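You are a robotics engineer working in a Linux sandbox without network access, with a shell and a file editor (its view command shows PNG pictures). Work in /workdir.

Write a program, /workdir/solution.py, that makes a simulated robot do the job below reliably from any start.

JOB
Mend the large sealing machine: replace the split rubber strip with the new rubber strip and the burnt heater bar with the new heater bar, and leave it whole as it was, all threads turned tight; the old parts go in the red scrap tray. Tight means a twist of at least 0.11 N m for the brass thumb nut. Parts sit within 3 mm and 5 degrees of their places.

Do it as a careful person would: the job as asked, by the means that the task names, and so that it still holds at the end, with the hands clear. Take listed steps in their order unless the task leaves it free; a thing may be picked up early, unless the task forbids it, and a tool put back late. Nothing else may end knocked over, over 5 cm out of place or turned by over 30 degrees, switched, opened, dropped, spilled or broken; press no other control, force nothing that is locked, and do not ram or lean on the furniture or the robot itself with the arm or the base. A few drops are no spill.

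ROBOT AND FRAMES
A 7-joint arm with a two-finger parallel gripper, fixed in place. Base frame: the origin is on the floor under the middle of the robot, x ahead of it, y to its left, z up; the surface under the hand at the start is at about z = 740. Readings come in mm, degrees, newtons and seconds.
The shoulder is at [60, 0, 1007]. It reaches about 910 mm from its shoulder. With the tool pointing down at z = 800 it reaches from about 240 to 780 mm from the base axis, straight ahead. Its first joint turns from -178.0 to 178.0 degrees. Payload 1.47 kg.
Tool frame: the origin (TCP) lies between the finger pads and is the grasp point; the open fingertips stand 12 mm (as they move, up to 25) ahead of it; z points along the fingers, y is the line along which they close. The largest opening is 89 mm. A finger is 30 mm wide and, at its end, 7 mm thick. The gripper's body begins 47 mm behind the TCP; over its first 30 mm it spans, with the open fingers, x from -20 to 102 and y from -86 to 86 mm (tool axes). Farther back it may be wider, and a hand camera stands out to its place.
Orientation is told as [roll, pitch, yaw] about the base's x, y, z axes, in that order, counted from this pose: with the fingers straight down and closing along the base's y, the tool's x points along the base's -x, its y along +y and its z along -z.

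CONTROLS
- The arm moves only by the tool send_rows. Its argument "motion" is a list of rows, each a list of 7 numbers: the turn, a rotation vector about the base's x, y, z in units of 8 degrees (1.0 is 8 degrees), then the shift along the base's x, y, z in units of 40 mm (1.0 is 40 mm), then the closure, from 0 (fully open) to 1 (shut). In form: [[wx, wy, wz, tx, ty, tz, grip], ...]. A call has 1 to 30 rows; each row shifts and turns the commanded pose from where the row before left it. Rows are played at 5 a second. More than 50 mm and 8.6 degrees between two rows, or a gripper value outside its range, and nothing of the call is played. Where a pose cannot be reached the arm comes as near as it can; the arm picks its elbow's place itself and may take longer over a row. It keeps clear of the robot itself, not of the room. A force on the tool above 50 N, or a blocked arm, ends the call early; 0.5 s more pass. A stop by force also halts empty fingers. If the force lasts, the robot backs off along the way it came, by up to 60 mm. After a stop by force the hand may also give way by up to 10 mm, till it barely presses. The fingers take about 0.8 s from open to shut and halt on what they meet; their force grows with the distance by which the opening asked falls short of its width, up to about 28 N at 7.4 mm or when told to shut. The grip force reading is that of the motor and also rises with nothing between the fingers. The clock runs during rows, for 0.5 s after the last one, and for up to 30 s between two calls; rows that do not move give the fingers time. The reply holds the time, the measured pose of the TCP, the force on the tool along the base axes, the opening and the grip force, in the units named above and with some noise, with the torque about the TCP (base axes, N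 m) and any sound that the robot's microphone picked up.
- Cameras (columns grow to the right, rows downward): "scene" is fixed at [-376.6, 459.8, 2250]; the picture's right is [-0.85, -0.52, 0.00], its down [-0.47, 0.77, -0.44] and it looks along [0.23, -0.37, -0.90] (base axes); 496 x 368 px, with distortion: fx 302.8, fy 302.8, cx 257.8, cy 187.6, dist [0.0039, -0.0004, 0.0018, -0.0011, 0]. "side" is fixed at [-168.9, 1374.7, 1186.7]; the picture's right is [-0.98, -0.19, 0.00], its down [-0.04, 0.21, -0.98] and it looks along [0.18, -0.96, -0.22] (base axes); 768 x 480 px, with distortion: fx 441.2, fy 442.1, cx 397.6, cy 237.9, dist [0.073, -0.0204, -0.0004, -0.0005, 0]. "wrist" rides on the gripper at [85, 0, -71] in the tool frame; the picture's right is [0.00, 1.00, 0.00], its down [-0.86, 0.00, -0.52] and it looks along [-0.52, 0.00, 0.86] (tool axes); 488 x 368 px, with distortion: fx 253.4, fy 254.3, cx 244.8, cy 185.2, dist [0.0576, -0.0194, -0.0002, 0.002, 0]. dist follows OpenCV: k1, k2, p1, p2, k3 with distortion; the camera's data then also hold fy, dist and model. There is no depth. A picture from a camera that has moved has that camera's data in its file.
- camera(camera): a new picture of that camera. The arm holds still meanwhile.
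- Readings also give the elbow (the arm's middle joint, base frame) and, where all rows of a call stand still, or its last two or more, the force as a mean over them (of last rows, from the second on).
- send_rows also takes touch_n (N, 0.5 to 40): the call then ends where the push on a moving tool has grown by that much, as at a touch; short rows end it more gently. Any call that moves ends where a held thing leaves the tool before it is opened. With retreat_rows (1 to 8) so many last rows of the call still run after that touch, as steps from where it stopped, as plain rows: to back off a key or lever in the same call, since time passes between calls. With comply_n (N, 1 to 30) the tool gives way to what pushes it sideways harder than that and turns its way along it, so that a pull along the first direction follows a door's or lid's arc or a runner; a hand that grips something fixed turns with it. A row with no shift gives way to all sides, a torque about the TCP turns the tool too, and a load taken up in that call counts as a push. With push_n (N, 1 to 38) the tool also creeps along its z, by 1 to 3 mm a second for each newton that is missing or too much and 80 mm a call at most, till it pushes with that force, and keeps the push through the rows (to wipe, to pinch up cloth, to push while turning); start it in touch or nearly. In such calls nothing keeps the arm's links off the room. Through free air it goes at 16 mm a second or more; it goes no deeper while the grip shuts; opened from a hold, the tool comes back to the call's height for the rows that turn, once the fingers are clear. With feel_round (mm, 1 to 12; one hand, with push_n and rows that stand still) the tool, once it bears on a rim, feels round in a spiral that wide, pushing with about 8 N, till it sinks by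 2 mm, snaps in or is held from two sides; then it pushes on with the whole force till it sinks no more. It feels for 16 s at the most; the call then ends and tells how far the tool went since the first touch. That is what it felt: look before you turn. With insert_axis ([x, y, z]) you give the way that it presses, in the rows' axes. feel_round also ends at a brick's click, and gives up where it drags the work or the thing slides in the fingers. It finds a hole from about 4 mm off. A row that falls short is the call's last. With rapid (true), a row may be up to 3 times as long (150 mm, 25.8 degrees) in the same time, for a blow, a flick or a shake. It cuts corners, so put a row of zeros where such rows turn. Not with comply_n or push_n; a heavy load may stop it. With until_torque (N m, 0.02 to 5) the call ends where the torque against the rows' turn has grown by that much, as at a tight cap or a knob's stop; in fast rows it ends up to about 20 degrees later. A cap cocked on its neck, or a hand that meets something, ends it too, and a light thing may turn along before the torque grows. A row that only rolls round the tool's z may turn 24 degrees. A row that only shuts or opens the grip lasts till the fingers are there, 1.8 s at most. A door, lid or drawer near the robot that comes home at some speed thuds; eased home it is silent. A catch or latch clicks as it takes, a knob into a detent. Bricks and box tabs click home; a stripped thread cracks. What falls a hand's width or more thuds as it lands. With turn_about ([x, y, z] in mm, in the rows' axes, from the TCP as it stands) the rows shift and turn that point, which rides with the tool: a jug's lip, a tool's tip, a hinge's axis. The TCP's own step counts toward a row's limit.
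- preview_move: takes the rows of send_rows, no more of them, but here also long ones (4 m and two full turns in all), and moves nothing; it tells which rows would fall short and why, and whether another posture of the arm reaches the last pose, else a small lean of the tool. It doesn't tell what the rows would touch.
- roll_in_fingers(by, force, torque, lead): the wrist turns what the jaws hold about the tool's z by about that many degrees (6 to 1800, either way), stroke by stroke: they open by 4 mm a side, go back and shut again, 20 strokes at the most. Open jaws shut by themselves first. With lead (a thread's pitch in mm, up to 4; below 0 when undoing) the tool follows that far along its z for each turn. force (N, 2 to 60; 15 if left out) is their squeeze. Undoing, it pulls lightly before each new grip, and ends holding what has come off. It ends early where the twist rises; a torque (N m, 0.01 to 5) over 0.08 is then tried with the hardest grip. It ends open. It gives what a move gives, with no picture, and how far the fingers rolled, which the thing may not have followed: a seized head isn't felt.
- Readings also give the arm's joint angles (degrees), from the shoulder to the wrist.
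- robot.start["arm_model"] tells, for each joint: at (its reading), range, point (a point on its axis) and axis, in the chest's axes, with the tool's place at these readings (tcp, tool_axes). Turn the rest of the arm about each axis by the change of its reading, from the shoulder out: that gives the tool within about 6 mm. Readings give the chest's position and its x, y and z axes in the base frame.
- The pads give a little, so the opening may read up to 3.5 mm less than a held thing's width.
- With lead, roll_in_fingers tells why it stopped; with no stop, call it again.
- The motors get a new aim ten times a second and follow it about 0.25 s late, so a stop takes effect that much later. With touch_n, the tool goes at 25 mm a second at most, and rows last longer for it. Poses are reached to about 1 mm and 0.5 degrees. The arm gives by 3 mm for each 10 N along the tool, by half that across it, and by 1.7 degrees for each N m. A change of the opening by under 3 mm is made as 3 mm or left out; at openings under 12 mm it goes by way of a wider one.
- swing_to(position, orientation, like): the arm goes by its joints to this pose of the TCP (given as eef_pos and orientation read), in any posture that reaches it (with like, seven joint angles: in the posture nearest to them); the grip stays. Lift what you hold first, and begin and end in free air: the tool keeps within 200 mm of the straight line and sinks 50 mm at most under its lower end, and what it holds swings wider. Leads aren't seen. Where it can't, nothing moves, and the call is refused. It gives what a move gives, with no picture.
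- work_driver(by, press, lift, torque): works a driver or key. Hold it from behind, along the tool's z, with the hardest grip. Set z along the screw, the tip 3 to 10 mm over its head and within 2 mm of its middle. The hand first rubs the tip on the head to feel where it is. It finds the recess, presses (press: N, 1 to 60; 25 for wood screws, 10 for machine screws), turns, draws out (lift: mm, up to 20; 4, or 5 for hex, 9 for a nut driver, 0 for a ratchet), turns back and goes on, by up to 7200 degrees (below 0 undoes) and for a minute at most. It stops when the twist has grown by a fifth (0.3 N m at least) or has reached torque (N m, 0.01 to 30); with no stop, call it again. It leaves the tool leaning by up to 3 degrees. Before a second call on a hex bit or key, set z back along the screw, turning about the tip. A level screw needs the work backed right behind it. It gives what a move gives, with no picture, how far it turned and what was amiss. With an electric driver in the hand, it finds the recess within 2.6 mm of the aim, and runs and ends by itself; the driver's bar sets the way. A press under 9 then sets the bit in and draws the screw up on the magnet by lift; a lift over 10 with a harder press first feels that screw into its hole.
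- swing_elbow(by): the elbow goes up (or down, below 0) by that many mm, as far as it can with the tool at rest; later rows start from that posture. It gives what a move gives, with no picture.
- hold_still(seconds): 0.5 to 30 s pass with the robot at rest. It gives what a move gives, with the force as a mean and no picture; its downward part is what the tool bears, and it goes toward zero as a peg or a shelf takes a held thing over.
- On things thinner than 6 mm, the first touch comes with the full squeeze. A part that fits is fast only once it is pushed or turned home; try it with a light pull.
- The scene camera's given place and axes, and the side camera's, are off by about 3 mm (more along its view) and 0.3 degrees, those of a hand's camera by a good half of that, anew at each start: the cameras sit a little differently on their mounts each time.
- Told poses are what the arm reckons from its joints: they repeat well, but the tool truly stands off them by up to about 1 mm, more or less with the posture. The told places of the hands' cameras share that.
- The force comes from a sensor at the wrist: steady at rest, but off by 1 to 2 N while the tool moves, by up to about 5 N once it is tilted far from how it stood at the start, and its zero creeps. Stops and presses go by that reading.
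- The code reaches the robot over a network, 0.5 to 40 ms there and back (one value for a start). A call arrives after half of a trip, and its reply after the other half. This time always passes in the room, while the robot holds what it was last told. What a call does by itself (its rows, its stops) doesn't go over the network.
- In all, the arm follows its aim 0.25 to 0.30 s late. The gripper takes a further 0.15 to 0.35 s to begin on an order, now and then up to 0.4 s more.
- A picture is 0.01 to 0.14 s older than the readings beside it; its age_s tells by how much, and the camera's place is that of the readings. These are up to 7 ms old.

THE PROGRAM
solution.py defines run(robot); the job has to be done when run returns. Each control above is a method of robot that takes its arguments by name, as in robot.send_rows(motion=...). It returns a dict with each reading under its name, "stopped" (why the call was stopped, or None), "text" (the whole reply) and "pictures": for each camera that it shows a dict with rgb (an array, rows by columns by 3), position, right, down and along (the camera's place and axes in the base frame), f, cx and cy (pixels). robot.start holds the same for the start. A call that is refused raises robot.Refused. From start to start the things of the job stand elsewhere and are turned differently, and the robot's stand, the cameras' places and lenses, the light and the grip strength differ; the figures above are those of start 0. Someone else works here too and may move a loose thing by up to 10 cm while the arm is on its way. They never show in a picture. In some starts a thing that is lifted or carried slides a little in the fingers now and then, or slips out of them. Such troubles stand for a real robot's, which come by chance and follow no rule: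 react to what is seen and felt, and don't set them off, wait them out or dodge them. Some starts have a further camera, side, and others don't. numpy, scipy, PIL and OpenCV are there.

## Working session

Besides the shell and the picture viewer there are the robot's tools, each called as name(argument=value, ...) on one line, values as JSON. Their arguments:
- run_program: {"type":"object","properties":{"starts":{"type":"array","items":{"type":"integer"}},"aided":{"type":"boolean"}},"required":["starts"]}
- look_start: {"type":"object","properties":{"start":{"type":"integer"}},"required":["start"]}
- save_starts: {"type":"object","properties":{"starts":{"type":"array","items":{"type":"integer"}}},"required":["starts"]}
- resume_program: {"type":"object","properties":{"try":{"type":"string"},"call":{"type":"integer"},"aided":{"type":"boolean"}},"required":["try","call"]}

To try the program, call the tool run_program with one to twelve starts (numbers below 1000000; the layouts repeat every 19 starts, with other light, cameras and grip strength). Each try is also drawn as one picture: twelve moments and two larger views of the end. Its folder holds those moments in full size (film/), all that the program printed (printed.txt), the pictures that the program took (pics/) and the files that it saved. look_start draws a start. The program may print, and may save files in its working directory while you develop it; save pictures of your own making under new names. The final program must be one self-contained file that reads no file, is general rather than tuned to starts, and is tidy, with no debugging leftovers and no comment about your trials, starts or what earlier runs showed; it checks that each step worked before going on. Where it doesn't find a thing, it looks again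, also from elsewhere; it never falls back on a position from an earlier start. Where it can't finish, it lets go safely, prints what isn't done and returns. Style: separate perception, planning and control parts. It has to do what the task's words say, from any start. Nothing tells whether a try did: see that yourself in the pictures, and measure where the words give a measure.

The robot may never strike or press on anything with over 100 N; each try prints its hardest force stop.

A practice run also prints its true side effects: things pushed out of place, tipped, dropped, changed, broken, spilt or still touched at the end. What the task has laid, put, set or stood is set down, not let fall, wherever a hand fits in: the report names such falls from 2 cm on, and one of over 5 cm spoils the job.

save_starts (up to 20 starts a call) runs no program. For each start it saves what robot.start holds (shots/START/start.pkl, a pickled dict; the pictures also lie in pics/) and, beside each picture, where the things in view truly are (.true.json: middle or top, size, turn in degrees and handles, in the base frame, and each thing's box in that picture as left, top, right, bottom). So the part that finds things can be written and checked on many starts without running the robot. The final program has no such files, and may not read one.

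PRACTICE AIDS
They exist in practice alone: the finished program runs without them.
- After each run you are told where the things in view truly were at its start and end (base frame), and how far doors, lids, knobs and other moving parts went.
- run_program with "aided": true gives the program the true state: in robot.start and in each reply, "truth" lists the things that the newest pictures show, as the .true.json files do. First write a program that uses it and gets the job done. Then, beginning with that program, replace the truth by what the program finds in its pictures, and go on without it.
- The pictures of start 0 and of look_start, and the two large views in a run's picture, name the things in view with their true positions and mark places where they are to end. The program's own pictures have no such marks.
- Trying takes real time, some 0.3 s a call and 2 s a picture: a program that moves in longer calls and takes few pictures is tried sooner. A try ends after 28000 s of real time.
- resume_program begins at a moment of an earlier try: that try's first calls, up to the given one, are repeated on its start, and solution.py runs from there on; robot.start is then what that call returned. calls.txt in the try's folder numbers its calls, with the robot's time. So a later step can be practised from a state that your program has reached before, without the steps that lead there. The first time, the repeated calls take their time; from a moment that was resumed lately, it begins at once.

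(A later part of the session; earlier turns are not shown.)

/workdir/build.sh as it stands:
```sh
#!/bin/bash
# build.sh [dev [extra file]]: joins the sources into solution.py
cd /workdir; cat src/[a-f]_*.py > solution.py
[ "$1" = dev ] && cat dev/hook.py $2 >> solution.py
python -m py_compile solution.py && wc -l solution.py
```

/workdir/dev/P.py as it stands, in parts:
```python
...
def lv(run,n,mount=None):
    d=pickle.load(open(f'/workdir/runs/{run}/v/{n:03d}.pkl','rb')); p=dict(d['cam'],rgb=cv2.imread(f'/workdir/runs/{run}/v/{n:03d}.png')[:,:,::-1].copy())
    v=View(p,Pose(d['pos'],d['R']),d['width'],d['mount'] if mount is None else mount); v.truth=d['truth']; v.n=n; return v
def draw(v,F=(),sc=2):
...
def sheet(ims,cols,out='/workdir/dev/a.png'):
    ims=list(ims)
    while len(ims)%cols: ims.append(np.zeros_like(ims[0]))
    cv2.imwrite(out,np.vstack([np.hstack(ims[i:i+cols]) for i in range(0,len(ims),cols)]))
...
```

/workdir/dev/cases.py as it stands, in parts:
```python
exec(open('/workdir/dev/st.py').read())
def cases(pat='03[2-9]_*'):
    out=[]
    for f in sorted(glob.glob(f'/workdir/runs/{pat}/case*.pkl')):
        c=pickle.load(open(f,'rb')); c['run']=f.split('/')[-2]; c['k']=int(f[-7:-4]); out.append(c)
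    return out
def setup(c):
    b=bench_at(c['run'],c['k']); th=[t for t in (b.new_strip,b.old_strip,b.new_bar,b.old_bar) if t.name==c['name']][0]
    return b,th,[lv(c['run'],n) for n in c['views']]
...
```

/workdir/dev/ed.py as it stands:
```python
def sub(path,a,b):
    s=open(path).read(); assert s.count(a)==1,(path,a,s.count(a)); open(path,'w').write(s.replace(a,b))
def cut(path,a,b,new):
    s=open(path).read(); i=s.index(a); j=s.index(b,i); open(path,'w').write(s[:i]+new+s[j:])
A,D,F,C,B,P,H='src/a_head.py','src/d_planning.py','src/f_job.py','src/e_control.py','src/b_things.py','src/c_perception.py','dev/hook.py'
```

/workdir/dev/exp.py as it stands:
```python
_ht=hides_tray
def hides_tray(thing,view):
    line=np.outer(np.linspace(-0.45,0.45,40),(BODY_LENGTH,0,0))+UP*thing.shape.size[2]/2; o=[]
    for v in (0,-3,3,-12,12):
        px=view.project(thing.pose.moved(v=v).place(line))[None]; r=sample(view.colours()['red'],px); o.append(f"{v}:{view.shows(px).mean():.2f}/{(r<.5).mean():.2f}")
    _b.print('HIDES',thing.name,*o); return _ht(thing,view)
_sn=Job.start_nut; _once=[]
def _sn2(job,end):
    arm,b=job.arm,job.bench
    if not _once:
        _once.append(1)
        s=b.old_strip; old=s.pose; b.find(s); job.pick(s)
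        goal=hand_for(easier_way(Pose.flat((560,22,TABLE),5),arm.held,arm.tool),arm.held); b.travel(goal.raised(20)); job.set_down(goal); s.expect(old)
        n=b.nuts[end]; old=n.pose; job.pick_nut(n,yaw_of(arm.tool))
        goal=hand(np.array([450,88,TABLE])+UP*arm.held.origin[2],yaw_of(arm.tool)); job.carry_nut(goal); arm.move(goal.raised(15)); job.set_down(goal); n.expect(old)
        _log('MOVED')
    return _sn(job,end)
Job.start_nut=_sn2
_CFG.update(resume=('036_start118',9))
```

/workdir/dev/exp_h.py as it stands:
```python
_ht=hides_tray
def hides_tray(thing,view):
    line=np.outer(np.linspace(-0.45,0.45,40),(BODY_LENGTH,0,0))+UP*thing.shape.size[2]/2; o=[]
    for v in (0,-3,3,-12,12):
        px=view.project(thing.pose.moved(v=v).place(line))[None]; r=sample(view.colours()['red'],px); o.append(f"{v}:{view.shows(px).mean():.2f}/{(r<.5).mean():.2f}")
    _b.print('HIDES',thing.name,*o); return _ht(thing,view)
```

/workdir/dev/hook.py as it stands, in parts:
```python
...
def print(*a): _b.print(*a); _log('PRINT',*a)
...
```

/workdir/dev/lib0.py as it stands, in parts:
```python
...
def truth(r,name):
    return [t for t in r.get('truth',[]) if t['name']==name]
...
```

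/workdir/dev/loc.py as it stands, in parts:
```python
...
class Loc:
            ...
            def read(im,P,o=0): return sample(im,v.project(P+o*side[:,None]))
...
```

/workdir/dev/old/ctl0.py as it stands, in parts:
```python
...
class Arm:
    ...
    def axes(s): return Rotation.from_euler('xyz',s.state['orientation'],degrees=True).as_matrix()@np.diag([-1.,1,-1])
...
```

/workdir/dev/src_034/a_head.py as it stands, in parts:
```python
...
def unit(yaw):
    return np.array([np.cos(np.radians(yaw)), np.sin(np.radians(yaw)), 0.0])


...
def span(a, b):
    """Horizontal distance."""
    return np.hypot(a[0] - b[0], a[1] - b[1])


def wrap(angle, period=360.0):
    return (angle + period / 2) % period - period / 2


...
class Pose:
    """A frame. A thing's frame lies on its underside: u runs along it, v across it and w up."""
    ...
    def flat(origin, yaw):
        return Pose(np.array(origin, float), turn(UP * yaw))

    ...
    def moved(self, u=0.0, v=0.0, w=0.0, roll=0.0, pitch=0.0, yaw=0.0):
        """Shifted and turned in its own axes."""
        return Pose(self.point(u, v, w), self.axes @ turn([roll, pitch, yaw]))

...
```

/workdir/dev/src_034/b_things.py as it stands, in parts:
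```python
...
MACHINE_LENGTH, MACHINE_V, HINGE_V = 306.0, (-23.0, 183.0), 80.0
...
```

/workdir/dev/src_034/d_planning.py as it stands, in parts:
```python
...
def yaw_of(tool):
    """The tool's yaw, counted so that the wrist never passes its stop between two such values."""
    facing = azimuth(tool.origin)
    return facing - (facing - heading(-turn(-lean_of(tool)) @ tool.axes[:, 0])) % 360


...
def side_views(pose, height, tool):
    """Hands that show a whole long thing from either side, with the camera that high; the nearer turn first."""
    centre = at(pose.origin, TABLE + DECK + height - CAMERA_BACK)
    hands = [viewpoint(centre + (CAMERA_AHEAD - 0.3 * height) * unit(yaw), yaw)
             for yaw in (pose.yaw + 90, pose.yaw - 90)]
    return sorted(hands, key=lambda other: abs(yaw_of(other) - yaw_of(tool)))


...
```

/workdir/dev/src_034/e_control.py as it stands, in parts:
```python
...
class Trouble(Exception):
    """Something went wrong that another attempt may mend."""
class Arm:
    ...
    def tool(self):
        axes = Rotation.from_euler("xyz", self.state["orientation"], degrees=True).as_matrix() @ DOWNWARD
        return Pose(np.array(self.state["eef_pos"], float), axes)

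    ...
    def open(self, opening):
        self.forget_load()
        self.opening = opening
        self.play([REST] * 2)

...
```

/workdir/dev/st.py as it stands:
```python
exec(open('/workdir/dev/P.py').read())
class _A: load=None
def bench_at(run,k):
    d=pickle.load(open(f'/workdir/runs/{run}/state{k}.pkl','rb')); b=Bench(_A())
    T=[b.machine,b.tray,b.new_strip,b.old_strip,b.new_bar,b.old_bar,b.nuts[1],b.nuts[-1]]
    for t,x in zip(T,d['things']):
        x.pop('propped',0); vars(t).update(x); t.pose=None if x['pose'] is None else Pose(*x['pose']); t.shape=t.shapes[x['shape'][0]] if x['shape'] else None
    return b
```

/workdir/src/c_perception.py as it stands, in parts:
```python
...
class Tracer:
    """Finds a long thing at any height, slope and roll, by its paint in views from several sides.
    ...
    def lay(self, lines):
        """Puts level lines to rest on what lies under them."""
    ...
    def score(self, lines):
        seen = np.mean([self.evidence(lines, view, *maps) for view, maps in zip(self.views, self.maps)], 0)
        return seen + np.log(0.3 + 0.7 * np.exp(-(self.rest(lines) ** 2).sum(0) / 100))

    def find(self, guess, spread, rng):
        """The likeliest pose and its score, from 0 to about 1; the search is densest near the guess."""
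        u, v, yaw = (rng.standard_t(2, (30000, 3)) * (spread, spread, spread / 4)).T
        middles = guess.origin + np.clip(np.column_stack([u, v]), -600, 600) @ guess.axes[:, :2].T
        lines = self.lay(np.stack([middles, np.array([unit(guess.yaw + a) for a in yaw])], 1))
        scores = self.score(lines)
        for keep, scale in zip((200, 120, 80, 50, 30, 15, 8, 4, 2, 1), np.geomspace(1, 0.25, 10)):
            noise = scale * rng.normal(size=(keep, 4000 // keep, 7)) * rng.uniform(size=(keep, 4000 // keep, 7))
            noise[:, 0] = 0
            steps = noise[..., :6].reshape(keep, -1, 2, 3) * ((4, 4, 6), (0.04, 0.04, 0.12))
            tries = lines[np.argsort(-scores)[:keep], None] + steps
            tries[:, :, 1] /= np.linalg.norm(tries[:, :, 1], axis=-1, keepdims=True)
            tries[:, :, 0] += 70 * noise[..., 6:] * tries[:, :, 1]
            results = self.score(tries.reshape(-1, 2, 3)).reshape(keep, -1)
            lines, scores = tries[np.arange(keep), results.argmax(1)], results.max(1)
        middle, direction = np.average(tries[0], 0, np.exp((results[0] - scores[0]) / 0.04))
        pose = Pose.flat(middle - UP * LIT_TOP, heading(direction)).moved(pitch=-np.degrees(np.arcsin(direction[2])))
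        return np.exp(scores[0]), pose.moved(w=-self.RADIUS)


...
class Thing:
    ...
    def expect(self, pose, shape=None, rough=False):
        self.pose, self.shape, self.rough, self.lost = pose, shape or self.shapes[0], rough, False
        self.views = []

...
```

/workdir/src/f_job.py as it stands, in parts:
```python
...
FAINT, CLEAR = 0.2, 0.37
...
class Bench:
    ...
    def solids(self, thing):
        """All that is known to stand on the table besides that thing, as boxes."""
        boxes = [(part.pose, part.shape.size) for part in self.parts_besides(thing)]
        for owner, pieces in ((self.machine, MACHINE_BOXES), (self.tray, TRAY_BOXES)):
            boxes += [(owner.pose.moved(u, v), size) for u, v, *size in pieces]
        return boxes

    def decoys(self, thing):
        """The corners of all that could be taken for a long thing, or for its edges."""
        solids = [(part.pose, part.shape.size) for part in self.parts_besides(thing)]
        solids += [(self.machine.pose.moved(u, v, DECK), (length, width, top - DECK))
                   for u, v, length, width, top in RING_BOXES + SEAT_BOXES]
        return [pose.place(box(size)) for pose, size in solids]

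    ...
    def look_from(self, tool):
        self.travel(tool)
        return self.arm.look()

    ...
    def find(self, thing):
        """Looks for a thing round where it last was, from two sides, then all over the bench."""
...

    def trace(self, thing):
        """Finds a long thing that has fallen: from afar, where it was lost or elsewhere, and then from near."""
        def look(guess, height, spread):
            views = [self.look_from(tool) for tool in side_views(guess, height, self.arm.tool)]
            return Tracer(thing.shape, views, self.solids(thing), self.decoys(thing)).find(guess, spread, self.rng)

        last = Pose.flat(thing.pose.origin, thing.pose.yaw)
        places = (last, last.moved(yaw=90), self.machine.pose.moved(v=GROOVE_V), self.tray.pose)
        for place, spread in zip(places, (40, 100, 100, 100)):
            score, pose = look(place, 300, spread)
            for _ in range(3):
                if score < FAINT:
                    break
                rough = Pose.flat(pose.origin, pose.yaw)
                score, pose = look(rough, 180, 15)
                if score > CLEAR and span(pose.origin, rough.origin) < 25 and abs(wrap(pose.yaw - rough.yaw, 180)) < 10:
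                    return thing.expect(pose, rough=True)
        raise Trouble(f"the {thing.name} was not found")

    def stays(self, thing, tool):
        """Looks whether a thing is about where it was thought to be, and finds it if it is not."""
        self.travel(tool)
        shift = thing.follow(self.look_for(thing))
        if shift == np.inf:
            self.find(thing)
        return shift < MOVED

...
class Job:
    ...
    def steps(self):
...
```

resume_program(try="036_start118", call=312, aided=true)

```text
start 118: the program ran to its end; ended at 1601 s after 518 calls; force stops 0; side effects: none; picture: runs/042_start118/film.png
truly, at the start (base frame, mm): large vacuum sealer middle [433.0, 287.0, 758.0], turned -93.0 degrees; new heater bar middle [650.0, 238.0, 746.0], turned -84.0 degrees; brass thumb nut middle [410.0, 410.0, 773.0], turned -93.0 degrees; brass thumb nut middle [399.0, 166.0, 773.0], turned -93.0 degrees; foam ring middle [447.0, 286.0, 768.0], turned -93.0 degrees; foam ring middle [523.0, 283.0, 768.0], turned -93.0 degrees; new rubber strip middle [696.0, 205.0, 747.0], turned -88.0 degrees; split rubber strip middle [564.0, 281.0, 767.0], turned -93.0 degrees; burnt heater bar middle [405.0, 288.0, 767.0], turned -93.0 degrees; scrap top [536.0, -91.0, 744.0], turned -80.0 degrees; large sealer lid middle [536.0, 282.0, 752.0], turned to 180.0 degrees (shut 0.0, open 180.0); red scrap tray middle [536.0, -91.0, 751.0], turned -80.0 degrees; leaflet middle [827.0, 91.0, 873.0], turned -91.0 degrees; white card box lid flap middle [513.0, 469.0, 741.0], turned to 0.0 degrees (shut 90.0, open 0.0)
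truly, at the end (base frame, mm): large vacuum sealer middle [432.0, 287.0, 758.0], turned -93.0 degrees; new heater bar middle [403.0, 289.0, 767.0], turned -93.0 degrees; brass thumb nut middle [410.0, 410.0, 773.0], turned 122.0 degrees; brass thumb nut middle [398.0, 166.0, 773.0], turned 43.0 degrees; foam ring middle [446.0, 286.0, 768.0], turned -93.0 degrees; foam ring middle [522.0, 282.0, 768.0], turned -93.0 degrees; new rubber strip middle [564.0, 280.0, 767.0], turned -93.0 degrees; split rubber strip middle [541.0, -119.0, 751.0], turned -170.0 degrees; burnt heater bar middle [536.0, -88.0, 750.0], turned -173.0 degrees; scrap top [537.0, -91.0, 744.0], turned -80.0 degrees; red scrap tray middle [537.0, -91.0, 751.0], turned -80.0 degrees; large sealer lid middle [535.0, 282.0, 752.0], turned to 180.0 degrees (shut 0.0, open 180.0)
truly, parts that move: large sealer lid turns from 0 (shut) to 180 (open) degrees: 180 at the start, 180 to 180 on the way, 180 at the end; white card box lid flap turns from 90 (shut) to 0 (open) degrees: 0 at the start, 0 to 0 on the way, 0 at the end; white card box right lid wing turns from 90 (shut) to 0 (open) degrees: 0 at the start, 0 to 0 on the way, 0 at the end; white card box right back ear turns from 90 (shut) to 0 (open) degrees: 0 at the start, 0 to 0 on the way, 0 at the end; white card box lid turns from 90 (shut) to 0 (open) degrees: 0 at the start, 0 to 0 on the way, 0 at the end; white card box left lid wing turns from 90 (shut) to 0 (open) degrees: 0 at the start, 0 to 0 on the way, 0 at the end; white card box left back ear turns from 90 (shut) to 0 (open) degrees: 0 at the start, 0 to 0 on the way, 0 at the end
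A nut is tight, at 0.18 N m.
A nut is tight, at 0.16 N m.
HIDES split strip 0:1.00/0.00 -3:1.00/0.00 3:1.00/0.00 -12:1.00/0.00 12:1.00/0.00
Trouble: the fingers met something beside the split strip.
Trouble: the split strip was not found.
HIDES burnt heater bar 0:1.00/0.45 -3:1.00/0.78 3:1.00/0.05 -12:1.00/0.97 12:1.00/0.00
```

```bash
cd /workdir && awk '/MOVED/{p=1} p' runs/042_start118/log.txt | grep -E "STEP|PRINT|< trace|< find|< spot|> (pick|push|lay|check|set_down)|view|stopped" | awk '/STEP 10/{q=1} /STEP 13/{q=0} !q' | cut -c1-175 | awk '/^ *view/{printf "%s ",$2; next} {print}' | head -70
```

```text
7  > pick_nut thumb nut -2.819429660444257
8 9    < spot False thumb nut 441.1 163.0 764.0 y-2.8 p-0.0 foot 0 TRUE 449 88 749 y77 t0 740 759
   < spot True thumb nut 449.0 88.1 740.0 y-0.0 p-0.0 foot 0 TRUE 449 88 749 y77 t0 740 759
10 11  . #386 22r d[0.0 0.0 -12.0] touch t698 p 398.7 166.8 810.6 o 0.1 0.1 -2.9 F 1.0 -0.3 0.0 T 0.04 0.01 0.01 w 20.9 q7 -152 stopped in row 7: the force on the tool chang  TRUE 3
 . #391 21r d[0.0 0.0 -11.4] touch t707 p 399.1 167.2 804.1 o 0.1 0.2 -2.9 F 0.0 0.4 -1.7 T -0.01 0.02 0.02 w 20.9 q7 -151 stopped in row 17: the force on the tool chan  TRUE 
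 . #394 7r d[0.0 0.0 4.0] touch t712 p 399.1 167.3 803.6 o -0.1 0.1 66.6 F -0.1 0.0 -0.3 T 0.01 0.01 -0.01 w 20.9 q7 140 stopped in row 3: the force on the tool chang  TRUE 39
STEP 13 at call 551
> check_scrap split strip
15 16 17 18    < find 0.20 875.9 23.0 747.0 y172.5 p-2.6
19 20    < find 0.30 682.2 -47.3 765.6 y-45.1 p-0.7
21 22    < find 0.25 740.7 -19.4 746.8 y-32.1 p-2.3
23 24    < find 0.26 841.4 93.1 743.1 y-35.5 p0.0
25 26    < find 0.23 857.2 152.2 744.3 y-32.4 p-0.1
27 28    < find 0.27 833.0 -10.2 746.5 y-78.7 p1.8
29 30    < find 0.33 829.2 10.9 747.5 y-80.1 p0.4
31 32    < find 0.43 836.0 22.3 744.1 y-73.3 p0.1
  < trace split strip 836.0 22.3 737.6 y-73.3 p-0.1 foot 0 TRUE 558 22 747 y-175 t0 740 754
 > pick split strip
  . #619 12r d[0.0 0.0 -30.6] touch t1135 p 831.0 20.1 805.7 o -14.2 -0.1 106.3 F -0.5 -0.3 0.8 T -0.02 0.09 -0.01 w 25.6 q7 65 stopped in row 3: the force on the tool chang  
PRINT Trouble: the fingers met something beside the split strip.
> check_scrap split strip
33 34 35    < find 0.26 945.7 11.8 745.2 y-77.7 p0.1
36 37    < find 0.32 936.9 -25.0 745.9 y-38.5 p-1.0
38 39    < find 0.27 994.9 -94.4 743.7 y-32.4 p0.4
40 41    < find 0.22 988.6 116.9 744.1 y-37.1 p-0.2
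42 43    < find 0.29 927.8 -57.2 745.6 y-54.3 p1.4
44 45    < find 0.24 919.3 -43.9 745.3 y-33.5 p0.6
46 47    < find 0.26 950.8 -73.2 743.3 y-31.8 p0.1
48 49    < find 0.23 990.7 -108.9 745.6 y-31.1 p-1.0
50 51    < find 0.28 931.9 -57.7 744.9 y-46.7 p0.8
52 53    < find 0.23 956.3 -14.3 744.7 y-52.6 p-0.5
54 55    < find 0.29 968.2 -50.5 744.3 y-12.2 p0.6
56 57    < find 0.24 985.6 -81.4 743.9 y-14.6 p0.2
58 59    < find 0.25 565.5 101.6 768.7 y73.2 p12.6
60 61    < find 0.20 491.6 89.1 769.4 y65.9 p13.3
62 63    < find 0.24 600.4 51.9 745.3 y28.6 p-0.8
64 65    < find 0.24 386.6 -49.2 749.0 y32.7 p-2.3
PRINT Trouble: the split strip was not found.
> check_scrap split strip
66 67 68    < find 0.25 963.6 -21.2 745.0 y-71.4 p-0.1
69 70    < find 0.23 963.3 -31.0 744.7 y-65.6 p-0.8
71 72    < find 0.23 1016.9 -32.2 744.3 y-63.0 p-0.7
73 74    < find 0.24 1012.5 -32.9 744.9 y-60.6 p0.2
75 76    < find 0.53 486.2 4.6 746.9 y4.7 p1.7
77 78    < find 1.04 487.5 5.1 747.6 y5.1 p0.6
  < trace split strip 487.6 5.1 741.1 y5.1 p-0.6 foot 0 TRUE 486 3 747 y-175 t0 740 754
 > pick split strip
 > lay_in_slot
  > lay_on_tray 4.0
79    > set_down 4.0
    . #795 19r d[0.0 0.0 -26.5] touch t1544 p 539.4 -90.6 787.9 o 0.0 0.1 -169.9 F 0.6 -0.1 0.6 T 0.04 0.07 0.03 w 10.4 q7 -57 stopped in row 7: the force on the tool chang  T
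  > lay_on_tray 4.0
80    > set_down 4.0
    . #801 19r d[0.0 0.0 -25.5] touch t1552 p 541.1 -103.7 783.5 o 0.0 0.0 -170.3 F 0.5 0.1 0.8 T 0.02 0.14 0.02 w 10.4 q7 -58 stopped in row 10: the force on the tool chan  T
  > lay_on_tray 4.0
81    > set_down 4.0
    . #807 19r d[0.0 0.0 -25.9] touch t1561 p 543.5 -117.1 774.5 o 0.1 0.4 -170.2 F 0.4 0.3 1.6 T 0.03 -0.04 0.04 w 10.4 q7 -60 stopped in row 18: the force on the tool chan  
STEP 14 at call 809
> check_scrap burnt heater bar
82 83 84 85    < find 0.71 535.3 -87.0 749.7 y-172.6 p-0.8
86 87    < find 0.77 536.1 -86.6 749.3 y-172.5 p-0.3
  < trace burnt heater bar 536.2 -86.6 742.8 y-172.5 p0.3 foot 0 TRUE 536 -88 750 y-173 t0 744 757
```

```bash
cd /workdir && cat > /tmp/a.py <<'E'
exec(open('dev/st.py').read())
b=bench_at('042_start118',13); th=b.old_strip
V=[lv('042_start118',n) for n in (17,18)]
print(V[1].truth['split rubber strip'], th.pose.origin, th.pose.yaw)
T=Tracer(th.shape,V,b.solids(th),b.decoys(th))
t=V[1].truth['split rubber strip'][0]
L=np.array([[np.array(t['centre'])+(dx,dy,0),unit(t['yaw'])] for dx in (0,) for dy in (-8,-6,-4,-2,0,2,4,6,8)])
print(np.exp(T.score(L)))
for s in range(4):
    sc,p=T.find(Pose.flat(th.pose.origin,th.pose.yaw),40,np.random.default_rng(s)); print(sc,p.origin,p.yaw)
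sheet([draw(lv('042_start118',n),sc=1) for n in (17,18,31,32)],2)
E
OMP_NUM_THREADS=1 python /tmp/a.py
```

```text
[{'name': 'split rubber strip', 'centre': [558.0, 22.0, 747.0], 'size': [210.0, 11.0, 14.0], 'yaw': -175.0, 'tilt': 0, 'foot_top_z': [740.0, 754.0]}] [530.77 -66.43 744.  ] -170.0
[0.01 0.01 0.03 0.15 0.21 0.58 0.22 0.04 0.01]
0.9579415402970636 [561.07  23.11 741.48] -175.391653950844
0.9590547662945167 [561.13  23.14 741.45] -175.2664425067945
0.9521934745168373 [561.23  23.17 741.27] -175.24384361583307
0.9489442972971255 [561.39  23.34 741.12] -175.1952893034984
```

View /workdir/dev/a.png

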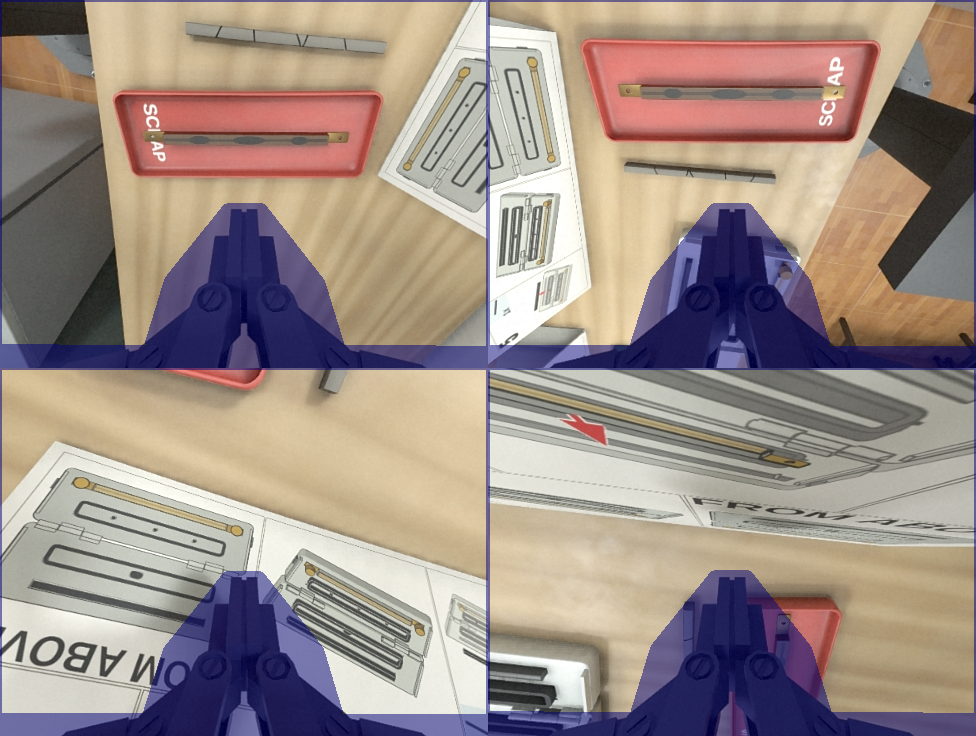

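```bash
cd /workdir && cat dev/loc2.py dev/cases.py | cut -c1-220; cat > /tmp/a.py <<'E'
exec(open('dev/st.py').read())
import time
b=bench_at('042_start118',13); th=b.old_strip
V=[lv('042_start118',n) for n in (17,18)]
T=Tracer(th.shape,V,b.solids(th),b.decoys(th)); t0=time.time()
print([round(float(T.find(Pose.flat(th.pose.origin,th.pose.yaw),40,np.random.default_rng(s))[0]),2) for s in range(30)],(time.time()-t0)/30)
E
OMP_NUM_THREADS=1 python /tmp/a.py
```

```text
exec(open('/workdir/dev/cases.py').read())
def one(a):
    i,sel=a; c=CS[i]; b,th,vs=setup(c); ctr,d=true_axis(c,th,vs); T=Tracer(th.shapes[0],[vs[j] for j in sel],b.solids(th),b.decoys(th))
    sc,p=T.find(Pose.flat(c['c'],th.pose.yaw),40,np.random.default_rng(SEED)); m=p.point(0,0,6.5); e=p.axes[:,0]*np.sign(p.axes[:,0]@d); u,v,w=Pose.flat(ctr,heading(d)).local(m)
    pickle.dump(np.array([*m,np.radians(heading(e)),e[2]]),open(f'/tmp/X{i}.pkl','wb'))
    return i,c['name'],c['truth']['tilt'],sc,np.exp(T.score(np.array([[ctr,d]]))[0]),u,v,w,wrap(heading(e)-heading(d)),np.degrees(e[2]-d[2])
CS=cases(); SEED=0
if __name__=='__main__':
    from multiprocessing import Pool
    import time; t=time.time(); cv2.setNumThreads(1); sel=eval(sys.argv[1]); tol=eval(sys.argv[2])
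    with Pool(2) as p: R=p.map(one,[(i,sel) for i in range(len(CS)) if i!=44])
    E=np.array([r[5:] for r in R]); bad=(abs(E)>tol).any(1)
    for r,x in zip(R,bad):
        if x: print(r[0],r[1],r[2],'sc %.2f true %.2f  u%.1f v%.1f w%.1f yaw%.1f p%.1f'%r[3:])
    print('bad',bad.sum(),'of',len(R),'mean',E[~bad].mean(0),'sd',E[~bad].std(0),'scores',np.percentile([r[3] for r,x in zip(R,bad) if not x],[0,5,25,50]),f'{time.time()-t:.0f}s')
exec(open('/workdir/dev/st.py').read())
def cases(pat='03[2-9]_*'):
    out=[]
    for f in sorted(glob.glob(f'/workdir/runs/{pat}/case*.pkl')):
        c=pickle.load(open(f,'rb')); c['run']=f.split('/')[-2]; c['k']=int(f[-7:-4]); out.append(c)
    return out
def setup(c):
    b=bench_at(c['run'],c['k']); th=[t for t in (b.new_strip,b.old_strip,b.new_bar,b.old_bar) if t.name==c['name']][0]
    return b,th,[lv(c['run'],n) for n in c['views']]
def true_axis(c,th,vs):
    t=c['truth']; L=th.shapes[0].size[0]; r=np.radians(t['tilt']); h=abs(np.cos(r))*th.shapes[0].size[2]+abs(np.sin(r))*th.shapes[0].size[1] if t['tilt']>20 else th.shapes[0].size[2]
    p=np.arcsin(np.clip((np.ptp(t['foot_top_z'])-h)/L,0,1)); best=None
    for s in (1,-1):
        d=unit(t['yaw'])*np.cos(p)+UP*s*np.sin(p); P=np.array(t['centre'])+np.linspace(-98,98,50)[:,None]*d; e=0
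        for v in vs[2:]:
            q=v.project(P); ok=v.shows(q)
            if ok.sum()>5: x=sample(v.rgb,q[None])[0][ok]; x=np.log(x+5); e+=np.abs(x-np.median(x,0)).mean()
        if best is None or e<best[0]: best=(e,d)
    return np.array(t['centre']),best[1]
[0.96, 0.96, 0.95, 0.95, 0.96, 0.22, 0.95, 0.96, 0.24, 0.96, 0.95, 0.96, 0.96, 0.96, 0.94, 0.96, 0.96, 0.96, 0.96, 0.96, 0.95, 0.31, 0.95, 0.96, 0.95, 0.96, 0.96, 0.95, 0.96, 0.95] 1.238569974899292
```

```bash
cd /workdir && cat > /tmp/e.py <<'E'
exec(open('dev/ed.py').read())
cut(P,'    def find(self, guess, spread, rng):','        lines = self.lay(','''    def find(self, guess, reach, rounds, rng):
        """The score, from 0 to about 1, and the pose of the best match within about that reach of a guess."""
        spreads = np.geomspace(reach / 4.5, reach / 1.5, rounds)
        return max((self.climb(guess, reach, spread, rng) for spread in spreads), key=lambda found: found[0])

    def climb(self, guess, reach, spread, rng):
        """Scatters lines round the guess and improves the best of them in ever smaller steps."""
        u, v, yaw = (rng.standard_t(2, (30000, 3)) * (spread, spread, spread / 4)).T
        middles = guess.origin + wrap(np.column_stack([u, v]), 2 * reach) @ guess.axes[:, :2].T
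''')
cut(F,'    def trace(self, thing):','    def stays(','''    def trace(self, thing):
        """Finds a long thing that has gone astray: from afar, where it was lost or elsewhere, and then from near."""
        def look(guess, height, reach, rounds):
            views = [self.look_from(tool) for tool in side_views(guess, height, self.arm.tool)]
            tracer = Tracer(thing.shape, views, self.solids(thing), self.decoys(thing))
            return tracer.find(guess, reach, rounds, self.rng)

        last = Pose.flat(thing.pose.origin, thing.pose.yaw)
        for place in (last, last.moved(yaw=90), self.machine.pose.moved(v=HINGE_V), self.tray.pose):
            score, pose = look(place, 300, 180, 8)
            for _ in range(2):
                if score < FAINT:
                    break
                rough = Pose.flat(pose.origin, pose.yaw)
                score, pose = look(rough, 180, 65, 2)
                if score > CLEAR and span(pose.origin, rough.origin) < 25 and abs(wrap(pose.yaw - rough.yaw, 180)) < 10:
                    thing.expect(pose, rough=True)
                    return
        raise Trouble(f"the {thing.name} was not found")

''')
sub('dev/loc2.py',"T.find(Pose.flat(c['c'],th.pose.yaw),40,np","T.find(Pose.flat(c['c'],th.pose.yaw),180,8,np")
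E
python /tmp/e.py; cat > /tmp/a.py <<'E'
exec(open('dev/st.py').read())
import time
b=bench_at('042_start118',13); th=b.old_strip
V=[lv('042_start118',n) for n in (17,18)]
T=Tracer(th.shape,V,b.solids(th),b.decoys(th)); t0=time.time()
for g in (Pose.flat(th.pose.origin,th.pose.yaw),Pose.flat(th.pose.origin,th.pose.yaw).moved(30,50,0,yaw=12),Pose.flat(th.pose.origin,th.pose.yaw).moved(0,-30,0,yaw=40)):
  print([round(float(T.find(g,180,8,np.random.default_rng(s))[0]),2) for s in range(6)],(time.time()-t0)/6)
E
export OMP_NUM_THREADS=1; python /tmp/a.py; timeout 380 python dev/loc2.py "(0,1)" "(25,6,9,4,15)"
```

```text
[0.96, 0.96, 0.96, 0.96, 0.96, 0.96] 9.03205402692159
[0.96, 0.96, 0.96, 0.96, 0.96, 0.96] 19.051562865575153
[0.95, 0.96, 0.95, 0.95, 0.96, 0.96] 30.073610266049702
```

```bash
cd /workdir && export OMP_NUM_THREADS=1; timeout 570 python dev/loc2.py "(0,1)" "(25,6,9,4,15)"
```

```text
7 burnt heater bar 1 sc 0.44 true 0.25  u22.4 v-0.6 w6.7 yaw3.3 p-18.9
8 burnt heater bar 19 sc 0.38 true 0.22  u-18.0 v-3.8 w11.3 yaw-2.1 p17.8
9 burnt heater bar 101 sc 0.21 true 0.03  u26.8 v-60.4 w7.2 yaw-33.0 p7.9
10 burnt heater bar 123 sc 0.40 true 0.08  u-122.3 v101.3 w-22.0 yaw-0.4 p2.6
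21 new strip 0 sc 0.30 true 0.25  u180.1 v157.8 w-15.3 yaw-24.2 p0.1
32 new heater bar 0 sc 0.45 true 0.33  u-1.1 v-14.3 w-10.5 yaw-7.8 p-0.3
33 new heater bar 0 sc 0.46 true 0.35  u-12.9 v-92.8 w-3.4 yaw-12.3 p-4.8
38 split strip 5 sc 0.53 true 0.37  u22.2 v0.9 w-0.8 yaw3.0 p-19.8
45 burnt heater bar 90 sc 0.21 true 0.10  u-0.2 v-0.3 w5.0 yaw1.4 p-15.5
47 burnt heater bar 69 sc 0.23 true 0.03  u56.3 v6.9 w-7.5 yaw18.3 p-9.1
55 split strip 16 sc 0.58 true 0.50  u-36.5 v-0.5 w9.7 yaw0.5 p1.4
68 burnt heater bar 89 sc 0.19 true 0.15  u191.8 v-179.4 w-33.1 yaw-13.0 p5.5
bad 12 of 75 mean [-0.    0.45 -0.51 -0.05  0.07] sd [3.5  1.42 2.75 0.94 2.76] scores [0.2  0.35 0.47 0.55] 463s
```

```bash
cd /workdir && grep -n "look\|views" dev/collect.py | cut -c1-260; python - <<'E'
exec(open('dev/cases.py').read())
CS=cases()
for i in (9,21,32,33):
    c=CS[i]; b,th,vs=setup(c); print(i,c['name'],c['c'],c['truth']['centre'],th.pose.yaw,c['truth']['yaw']); print([ (v.tool.origin.round().tolist(),round(yaw_of(v.tool))) for v in vs])
E
```

```text
19:        bench.look_from(overview(c,220,1)); bench.look_from(overview(c,220,-1))
25:        for tool in tools: bench.look_from(tool)
27:        _pk.dump(dict(name=th.name,views=list(range(first,_nv[0]+1)),truth=tr,c=c),open(f'case{_K[0]}.pkl','wb')); _log('CASE',_K[0],th.name,tr)
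35:                bench.look_from(overview(at(th.pose.origin,TABLE),220,1)); th.expect(_tpose(job,th)[1],th.shapes[0]); continue
9 burnt heater bar [580.76  18.04 740.  ] [559.0, 72.0, 763.0] -157.0 -148.0
[([542.0, -33.0, 959.0], -88), ([539.0, 66.0, 960.0], -268), ([549.0, 106.0, 875.0], -241), ([583.0, 44.0, 875.0], -62), ([638.0, 57.0, 865.0], -152), ([592.0, 145.0, 866.0], -152), ([481.0, 86.0, 865.0], -152), ([528.0, -2.0, 864.0], -152)]
21 new strip [630.38 150.15 740.  ] [652.0, 216.0, 760.0] 93.5 -86.0
[([604.0, 91.0, 960.0], -75), ([578.0, 188.0, 960.0], -255), ([624.0, 208.0, 875.0], -178), ([695.0, 210.0, 876.0], -2), ([706.0, 266.0, 865.0], -88), ([607.0, 262.0, 865.0], -88), ([611.0, 137.0, 865.0], -88), ([713.0, 141.0, 865.0], -88)]
32 new heater bar [480.45 289.5  740.  ] [434.0, 284.0, 780.0] -86.20000000000002 -85.0
[([476.0, 226.0, 960.0], -56), ([420.0, 307.0, 960.0], -236), ([402.0, 289.0, 875.0], -176), ([473.0, 294.0, 875.0], 4), ([484.0, 349.0, 866.0], -86), ([384.0, 343.0, 864.0], -86), ([392.0, 218.0, 865.0], -86), ([492.0, 224.0, 865.0], -86)]
33 new heater bar [519.32 269.29 740.  ] [519.0, 277.0, 782.0] -82.3 -82.0
[([510.0, 206.0, 960.0], -60), ([460.0, 292.0, 960.0], -240), ([483.0, 260.0, 875.0], -167), ([552.0, 276.0, 875.0], 9), ([554.0, 333.0, 865.0], -78), ([457.0, 312.0, 865.0], -77), ([484.0, 190.0, 866.0], -78), ([582.0, 210.0, 864.0], -77)]
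```

```bash
cd /workdir && export OMP_NUM_THREADS=1; sed -i 's/,180,8,np/,180,3,np/' dev/loc2.py; timeout 570 python dev/loc2.py "(2,3)" "(9,3.2,4.2,2,13)"; cat dev/drop.py dev/exp_h.py > dev/exp.py; echo "_DROP['left']={'split strip':2,'new strip':2,'burnt heater bar':2,'new heater bar':2}; _DROP['rolls']=(0,0,0,35,-35,60,-60); _DROP['p']=0.9" >> dev/exp.py; ./build.sh dev dev/exp.py
```

```text
10 burnt heater bar 123 sc 0.48 true 0.04  u0.4 v-3.2 w4.8 yaw-0.9 p-8.9
27 burnt heater bar 145 sc 0.74 true 0.44  u6.4 v2.2 w5.3 yaw0.5 p-1.8
47 burnt heater bar 69 sc 0.40 true 0.03  u3.4 v-3.4 w0.7 yaw-0.7 p-11.3
72 new heater bar 152 sc 0.71 true 0.42  u-3.4 v-2.6 w4.6 yaw0.3 p2.1
bad 4 of 75 mean [ 0.11  0.18  0.33 -0.04  0.13] sd [1.8  1.05 1.56 0.52 2.24] scores [0.51 0.62 0.85 0.98] 212s
1927 solution.py
```

run_program(starts=[140,141,143,147], aided=true)

```text
start 140: the program ran to its end; ended at 1840 s after 919 calls; force stops 0; side effects: none; picture: runs/043_start140/film.png
truly, at the start (base frame, mm): large vacuum sealer middle [478.0, 267.0, 758.0], turned -96.0 degrees; new heater bar middle [689.0, 298.0, 746.0], turned -102.0 degrees; brass thumb nut middle [461.0, 391.0, 773.0], turned -96.0 degrees; brass thumb nut middle [438.0, 148.0, 773.0], turned -96.0 degrees; foam ring middle [491.0, 265.0, 768.0], turned -96.0 degrees; foam ring middle [567.0, 258.0, 768.0], turned -96.0 degrees; new rubber strip middle [750.0, 258.0, 747.0], turned -91.0 degrees; split rubber strip middle [609.0, 254.0, 767.0], turned -96.0 degrees; burnt heater bar middle [450.0, 269.0, 767.0], turned -96.0 degrees; scrap top [603.0, -30.0, 744.0], turned -93.0 degrees; red scrap tray middle [603.0, -30.0, 751.0], turned -93.0 degrees
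truly, at the end (base frame, mm): large vacuum sealer middle [477.0, 267.0, 758.0], turned -96.0 degrees; new heater bar middle [449.0, 270.0, 767.0], turned -96.0 degrees; brass thumb nut middle [461.0, 391.0, 773.0], turned 143.0 degrees; brass thumb nut middle [437.0, 148.0, 773.0], turned -51.0 degrees; foam ring middle [491.0, 266.0, 768.0], turned -96.0 degrees; foam ring middle [566.0, 258.0, 768.0], turned -96.0 degrees; new rubber strip middle [608.0, 254.0, 767.0], turned 84.0 degrees; split rubber strip middle [606.0, -1.0, 749.0], turned 177.0 degrees; burnt heater bar middle [604.0, -32.0, 751.0], turned 177.0 degrees; scrap top [602.0, -30.0, 744.0], turned -93.0 degrees; red scrap tray middle [602.0, -30.0, 751.0], turned -93.0 degrees; large sealer lid middle [580.0, 257.0, 752.0], turned to 180.0 degrees (shut 0.0, open 180.0)
truly, parts that move: large sealer lid turns from 0 (shut) to 180 (open) degrees: 180 at the start, 180 to 180 on the way, 180 at the end; white card box lid flap turns from 90 (shut) to 0 (open) degrees: 0 at the start, 0 to 0 on the way, 0 at the end; white card box right lid wing turns from 90 (shut) to 0 (open) degrees: 0 at the start, 0 to 0 on the way, 0 at the end; white card box lid turns from 90 (shut) to 0 (open) degrees: 0 at the start, 0 to 0 on the way, 0 at the end; white card box left lid wing turns from 90 (shut) to 0 (open) degrees: 0 at the start, 0 to 0 on the way, 0 at the end; white card box right back ear turns from 90 (shut) to 0 (open) degrees: 0 at the start, 0 to 0 on the way, 0 at the end; white card box left back ear turns from 90 (shut) to 0 (open) degrees: 0 at the start, 0 to 0 on the way, 0 at the end
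Trouble: the split strip was dropped on purpose.
Trouble: the split strip was dropped on purpose.
Trouble: the new strip was dropped on purpose.
Trouble: the new strip was dropped on purpose.
Trouble: the new strip does not sit square in the fingers.
Trouble: the burnt heater bar was dropped on purpose.
Trouble: the burnt heater bar was dropped on purpose.
Trouble: the new heater bar was dropped on purpose.
Trouble: the new heater bar was hemmed in.
Trouble: the new heater bar was dropped on purpose.
A nut is tight, at 0.17 N m.
A nut is tight, at 0.21 N m.
HIDES split strip 0:1.00/1.00 -3:1.00/1.00 3:1.00/1.00 -12:1.00/0.10 12:1.00/0.00
HIDES burnt heater bar 0:1.00/1.00 -3:1.00/1.00 3:1.00/1.00 -12:1.00/0.00 12:1.00/0.00

start 141: the program ran to its end; ended at 1770 s after 866 calls; force stops 0; side effects: none; picture: runs/043_start141/film.png
truly, at the start (base frame, mm): large vacuum sealer middle [462.0, 368.0, 759.0], turned -90.0 degrees; new heater bar middle [515.0, 88.0, 746.0], turned 8.0 degrees; brass thumb nut middle [434.0, 490.0, 776.0], turned -90.0 degrees; brass thumb nut middle [434.0, 246.0, 774.0], turned -90.0 degrees; foam ring middle [476.0, 368.0, 769.0], turned -90.0 degrees; foam ring middle [552.0, 368.0, 769.0], turned -90.0 degrees; new rubber strip middle [699.0, 286.0, 747.0], turned -92.0 degrees; split rubber strip middle [594.0, 368.0, 768.0], turned -90.0 degrees; burnt heater bar middle [434.0, 368.0, 769.0], turned -90.0 degrees; scrap top [548.0, -24.0, 744.0], turned -90.0 degrees; white card box right lid wing middle [422.0, 598.0, 742.0], turned to -0.0 degrees (shut 90.0, open 0.0); white card box right back ear middle [413.0, 687.0, 742.0], turned to -0.0 degrees (shut 90.0, open 0.0)
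truly, at the end (base frame, mm): large vacuum sealer middle [463.0, 367.0, 759.0], turned -91.0 degrees; new heater bar middle [435.0, 367.0, 769.0], turned -90.0 degrees; brass thumb nut middle [436.0, 489.0, 776.0], turned 119.0 degrees; brass thumb nut middle [434.0, 245.0, 774.0], turned 9.0 degrees; foam ring middle [477.0, 367.0, 769.0], turned -91.0 degrees; foam ring middle [553.0, 366.0, 769.0], turned -91.0 degrees; new rubber strip middle [595.0, 366.0, 768.0], turned 89.0 degrees; split rubber strip middle [552.0, 4.0, 751.0], turned -1.0 degrees; burnt heater bar middle [549.0, -26.0, 750.0], turned -180.0 degrees; scrap top [548.0, -24.0, 744.0], turned -90.0 degrees; red scrap tray middle [548.0, -24.0, 751.0], turned -90.0 degrees
truly, parts that move: white card box right lid wing turns from 90 (shut) to 0 (open) degrees: -0 at the start, -0 to -0 on the way, -0 at the end; white card box right back ear turns from 90 (shut) to 0 (open) degrees: -0 at the start, -0 to -0 on the way, -0 at the end; large sealer lid turns from 0 (shut) to 180 (open) degrees: 180 at the start, 179.9 to 180 on the way, 180 at the end; white card box lid flap turns from 90 (shut) to 0 (open) degrees: -0.2 at the start, -0.3 to -0.1 on the way, -0.2 at the end; white card box lid turns from 90 (shut) to 0 (open) degrees: 0 at the start, 0 to 0 on the way, -0 at the end; white card box left lid wing turns from 90 (shut) to 0 (open) degrees: 0 at the start, 0 to 0 on the way, 0 at the end; white card box left back ear turns from 90 (shut) to 0 (open) degrees: 0 at the start, 0 to 0 on the way, 0 at the end; white card box back wall turns from 90 (shut) to 0 (open) degrees: -0 at the start, -0 to -0 on the way, -0 at the end
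Trouble: the split strip was dropped on purpose.
Trouble: the split strip was dropped on purpose.
Trouble: the new strip was dropped on purpose.
Trouble: the fingers met something beside the new strip.
Trouble: the fingers met something beside the new strip.
Trouble: the new strip was hemmed in.
Trouble: the new strip was dropped on purpose.
Trouble: the burnt heater bar was dropped on purpose.
Trouble: the burnt heater bar was dropped on purpose.
Trouble: the new heater bar was dropped on purpose.
Trouble: the new heater bar was dropped on purpose.
A nut is tight, at 0.20 N m.
A nut is tight, at 0.17 N m.
HIDES split strip 0:1.00/1.00 -3:1.00/1.00 3:1.00/1.00 -12:1.00/0.00 12:1.00/0.00
HIDES burnt heater bar 0:1.00/1.00 -3:1.00/1.00 3:1.00/1.00 -12:1.00/0.00 12:1.00/0.00

start 143: the program ran to its end; ended at 736 s after 289 calls; force stops 0; side effects: none; picture: runs/043_start143/film.png
truly, at the start (base frame, mm): large vacuum sealer middle [431.0, 241.0, 758.0], turned -94.0 degrees; new heater bar middle [608.0, 210.0, 746.0], turned -93.0 degrees; brass thumb nut middle [412.0, 365.0, 773.0], turned -94.0 degrees; brass thumb nut middle [394.0, 122.0, 773.0], turned -94.0 degrees; foam ring middle [445.0, 240.0, 768.0], turned -94.0 degrees; foam ring middle [521.0, 234.0, 768.0], turned -94.0 degrees; new rubber strip middle [648.0, 215.0, 747.0], turned -90.0 degrees; split rubber strip middle [563.0, 231.0, 767.0], turned -94.0 degrees; burnt heater bar middle [403.0, 243.0, 767.0], turned -94.0 degrees; scrap top [481.0, -88.0, 744.0], turned -74.0 degrees; large sealer lid middle [534.0, 233.0, 752.0], turned to 180.0 degrees (shut 0.0, open 180.0); white card box lid flap middle [463.0, 469.0, 741.0], turned to 0.0 degrees (shut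 90.0, open 0.0); white card box right lid wing middle [372.0, 548.0, 741.0], turned to 0.0 degrees (shut 90.0, open 0.0); white card box lid middle [463.0, 550.0, 741.0], turned to 0.0 degrees (shut 90.0, open 0.0); white card box right back ear middle [363.0, 637.0, 741.0], turned to 0.0 degrees (shut 90.0, open 0.0)
truly, at the end (base frame, mm): large vacuum sealer middle [431.0, 241.0, 758.0], turned -94.0 degrees; new heater bar middle [608.0, 210.0, 746.0], turned -93.0 degrees; brass thumb nut middle [412.0, 365.0, 773.0], turned -94.0 degrees; brass thumb nut middle [394.0, 122.0, 773.0], turned -94.0 degrees; foam ring middle [445.0, 240.0, 768.0], turned -94.0 degrees; foam ring middle [521.0, 234.0, 768.0], turned -94.0 degrees; new rubber strip middle [592.0, 255.0, 747.0], turned -94.0 degrees; split rubber strip middle [474.0, -63.0, 751.0], turned -164.0 degrees; burnt heater bar middle [403.0, 243.0, 767.0], turned -94.0 degrees; scrap top [481.0, -88.0, 744.0], turned -74.0 degrees; large sealer lid middle [534.0, 233.0, 752.0], turned to 180.0 degrees (shut 0.0, open 180.0); red scrap tray middle [481.0, -88.0, 751.0], turned -74.0 degrees; leaflet middle [797.0, 143.0, 873.0], turned -98.0 degrees; white card box lid flap middle [463.0, 469.0, 741.0], turned to 0.0 degrees (shut 90.0, open 0.0)
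truly, parts that move: large sealer lid turns from 0 (shut) to 180 (open) degrees: 180 at the start, 180 to 180 on the way, 180 at the end; white card box lid flap turns from 90 (shut) to 0 (open) degrees: 0 at the start, 0 to 0 on the way, 0 at the end; white card box right lid wing turns from 90 (shut) to 0 (open) degrees: 0 at the start, 0 to 0 on the way, 0 at the end; white card box lid turns from 90 (shut) to 0 (open) degrees: 0 at the start, 0 to 0 on the way, 0 at the end; white card box right back ear turns from 90 (shut) to 0 (open) degrees: 0 at the start, 0 to 0 on the way, 0 at the end; white card box left lid wing turns from 90 (shut) to 0 (open) degrees: 0 at the start, 0 to 0 on the way, 0 at the end; white card box back wall turns from 90 (shut) to 0 (open) degrees: -0 at the start, -0 to -0 on the way, -0 at the end
Trouble: the split strip was dropped on purpose.
Trouble: the new strip was dropped on purpose.
Trouble: the new strip was hemmed in.
Trouble: the new strip was hemmed in.
Trouble: the new strip was hemmed in.
Trouble: the new strip was hemmed in.
Trouble: the new strip was hemmed in.
Trouble: the new strip was hemmed in.
Trouble: the new strip was hemmed in.
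Trouble: the new strip was hemmed in.
Gave up, as the new strip was hemmed in. Not done: put in the new strip; press the new strip home; undo the first nut; undo the second nut; scrap the burnt bar; put in the new bar; bed the new bar in its recess; put back the first nut; tighten the first nut; put back the second nut; tighten the second nut; see that the split strip is in the tray; see that the burnt bar is in the tray.

start 147: the program ran to its end; ended at 2164 s after 1156 calls; force stops 0; side effects: none; picture: runs/043_start147/film.png
truly, at the start (base frame, mm): large vacuum sealer middle [308.0, 337.0, 758.0], turned -53.0 degrees; new heater bar middle [445.0, 481.0, 746.0], turned -46.0 degrees; brass thumb nut middle [213.0, 418.0, 773.0], turned -53.0 degrees; brass thumb nut middle [359.0, 223.0, 773.0], turned -53.0 degrees; foam ring middle [320.0, 346.0, 768.0], turned -53.0 degrees; foam ring middle [381.0, 391.0, 768.0], turned -53.0 degrees; new rubber strip middle [452.0, 553.0, 745.0], turned 145.0 degrees; split rubber strip middle [414.0, 417.0, 767.0], turned -53.0 degrees; burnt heater bar middle [286.0, 321.0, 767.0], turned -53.0 degrees; scrap top [607.0, 182.0, 744.0], turned -35.0 degrees; white card box right lid wing middle [88.0, 509.0, 741.0], turned to 0.0 degrees (shut 90.0, open 0.0); white card box lid flap middle [208.0, 518.0, 741.0], turned to 0.0 degrees (shut 90.0, open 0.0); white card box lid middle [150.0, 575.0, 741.0], turned to 0.0 degrees (shut 90.0, open 0.0); white card box right back ear middle [18.0, 565.0, 741.0], turned to 0.0 degrees (shut 90.0, open 0.0); white card box back wall middle [90.0, 636.0, 741.0], turned to -0.0 degrees (shut 90.0, open 0.0); white card box left lid wing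 middle [216.0, 638.0, 741.0], turned to 0.0 degrees (shut 90.0, open 0.0)
truly, at the end (base frame, mm): large vacuum sealer middle [308.0, 337.0, 758.0], turned -53.0 degrees; new heater bar middle [285.0, 320.0, 767.0], turned -53.0 degrees; brass thumb nut middle [244.0, 444.0, 775.0], turned 127.0 degrees; brass thumb nut middle [358.0, 222.0, 773.0], turned 59.0 degrees; foam ring middle [319.0, 345.0, 768.0], turned -53.0 degrees; foam ring middle [380.0, 391.0, 768.0], turned -53.0 degrees; new rubber strip middle [414.0, 416.0, 767.0], turned 127.0 degrees; split rubber strip middle [582.0, 199.0, 751.0], turned -126.0 degrees; burnt heater bar middle [608.0, 183.0, 750.0], turned -125.0 degrees; scrap top [607.0, 182.0, 744.0], turned -35.0 degrees; white card box lid flap middle [208.0, 518.0, 741.0], turned to 0.0 degrees (shut 90.0, open 0.0); large sealer lid middle [391.0, 399.0, 752.0], turned to 180.0 degrees (shut 0.0, open 180.0); white card box right lid wing middle [88.0, 509.0, 741.0], turned to 0.0 degrees (shut 90.0, open 0.0); white card box lid middle [150.0, 575.0, 741.0], turned to 0.0 degrees (shut 90.0, open 0.0); white card box left lid wing middle [216.0, 638.0, 741.0], turned to 0.0 degrees (shut 90.0, open 0.0); white card box right back ear middle [18.0, 565.0, 741.0], turned to 0.0 degrees (shut 90.0, open 0.0)
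truly, parts that move: white card box right lid wing turns from 90 (shut) to 0 (open) degrees: 0 at the start, 0 to 0 on the way, 0 at the end; white card box lid flap turns from 90 (shut) to 0 (open) degrees: 0 at the start, 0 to 0 on the way, 0 at the end; white card box lid turns from 90 (shut) to 0 (open) degrees: 0 at the start, 0 to 0 on the way, 0 at the end; white card box right back ear turns from 90 (shut) to 0 (open) degrees: 0 at the start, 0 to 0 on the way, 0 at the end; white card box back wall turns from 90 (shut) to 0 (open) degrees: -0 at the start, -0 to -0 on the way, -0 at the end; white card box left lid wing turns from 90 (shut) to 0 (open) degrees: 0 at the start, 0 to 0 on the way, 0 at the end; large sealer lid turns from 0 (shut) to 180 (open) degrees: 180 at the start, 180 to 180 on the way, 180 at the end; white card box left back ear turns from 90 (shut) to 0 (open) degrees: 0 at the start, 0 to 0 on the way, 0 at the end
Trouble: the split strip was dropped on purpose.
Trouble: the split strip was dropped on purpose.
Trouble: the new strip was dropped on purpose.
Trouble: the fingers met something beside the new strip.
Trouble: the fingers met something beside the new strip.
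Trouble: the new strip was dropped on purpose.
Trouble: the burnt heater bar was dropped on purpose.
Trouble: the new heater bar was dropped on purpose.
Trouble: the new heater bar was dropped on purpose.
A nut is tight, at 0.19 N m.
Trouble: the nut did not go over its stud.
Trouble: the fingers did not close on the thumb nut as they should.
Trouble: the fingers did not close on the thumb nut as they should.
Trouble: the fingers did not close on the thumb nut as they should.
Trouble: the fingers did not close on the thumb nut as they should.
Trouble: the nut did not go over its stud.
Trouble: the nut did not go over its stud.
Trouble: the fingers did not close on the thumb nut as they should.
Trouble: the fingers did not close on the thumb nut as they should.
Gave up, as the fingers did not close on the thumb nut as they should. Not done: put back the second nut; tighten the second nut; see that the split strip is in the tray; see that the burnt bar is in the tray.
```

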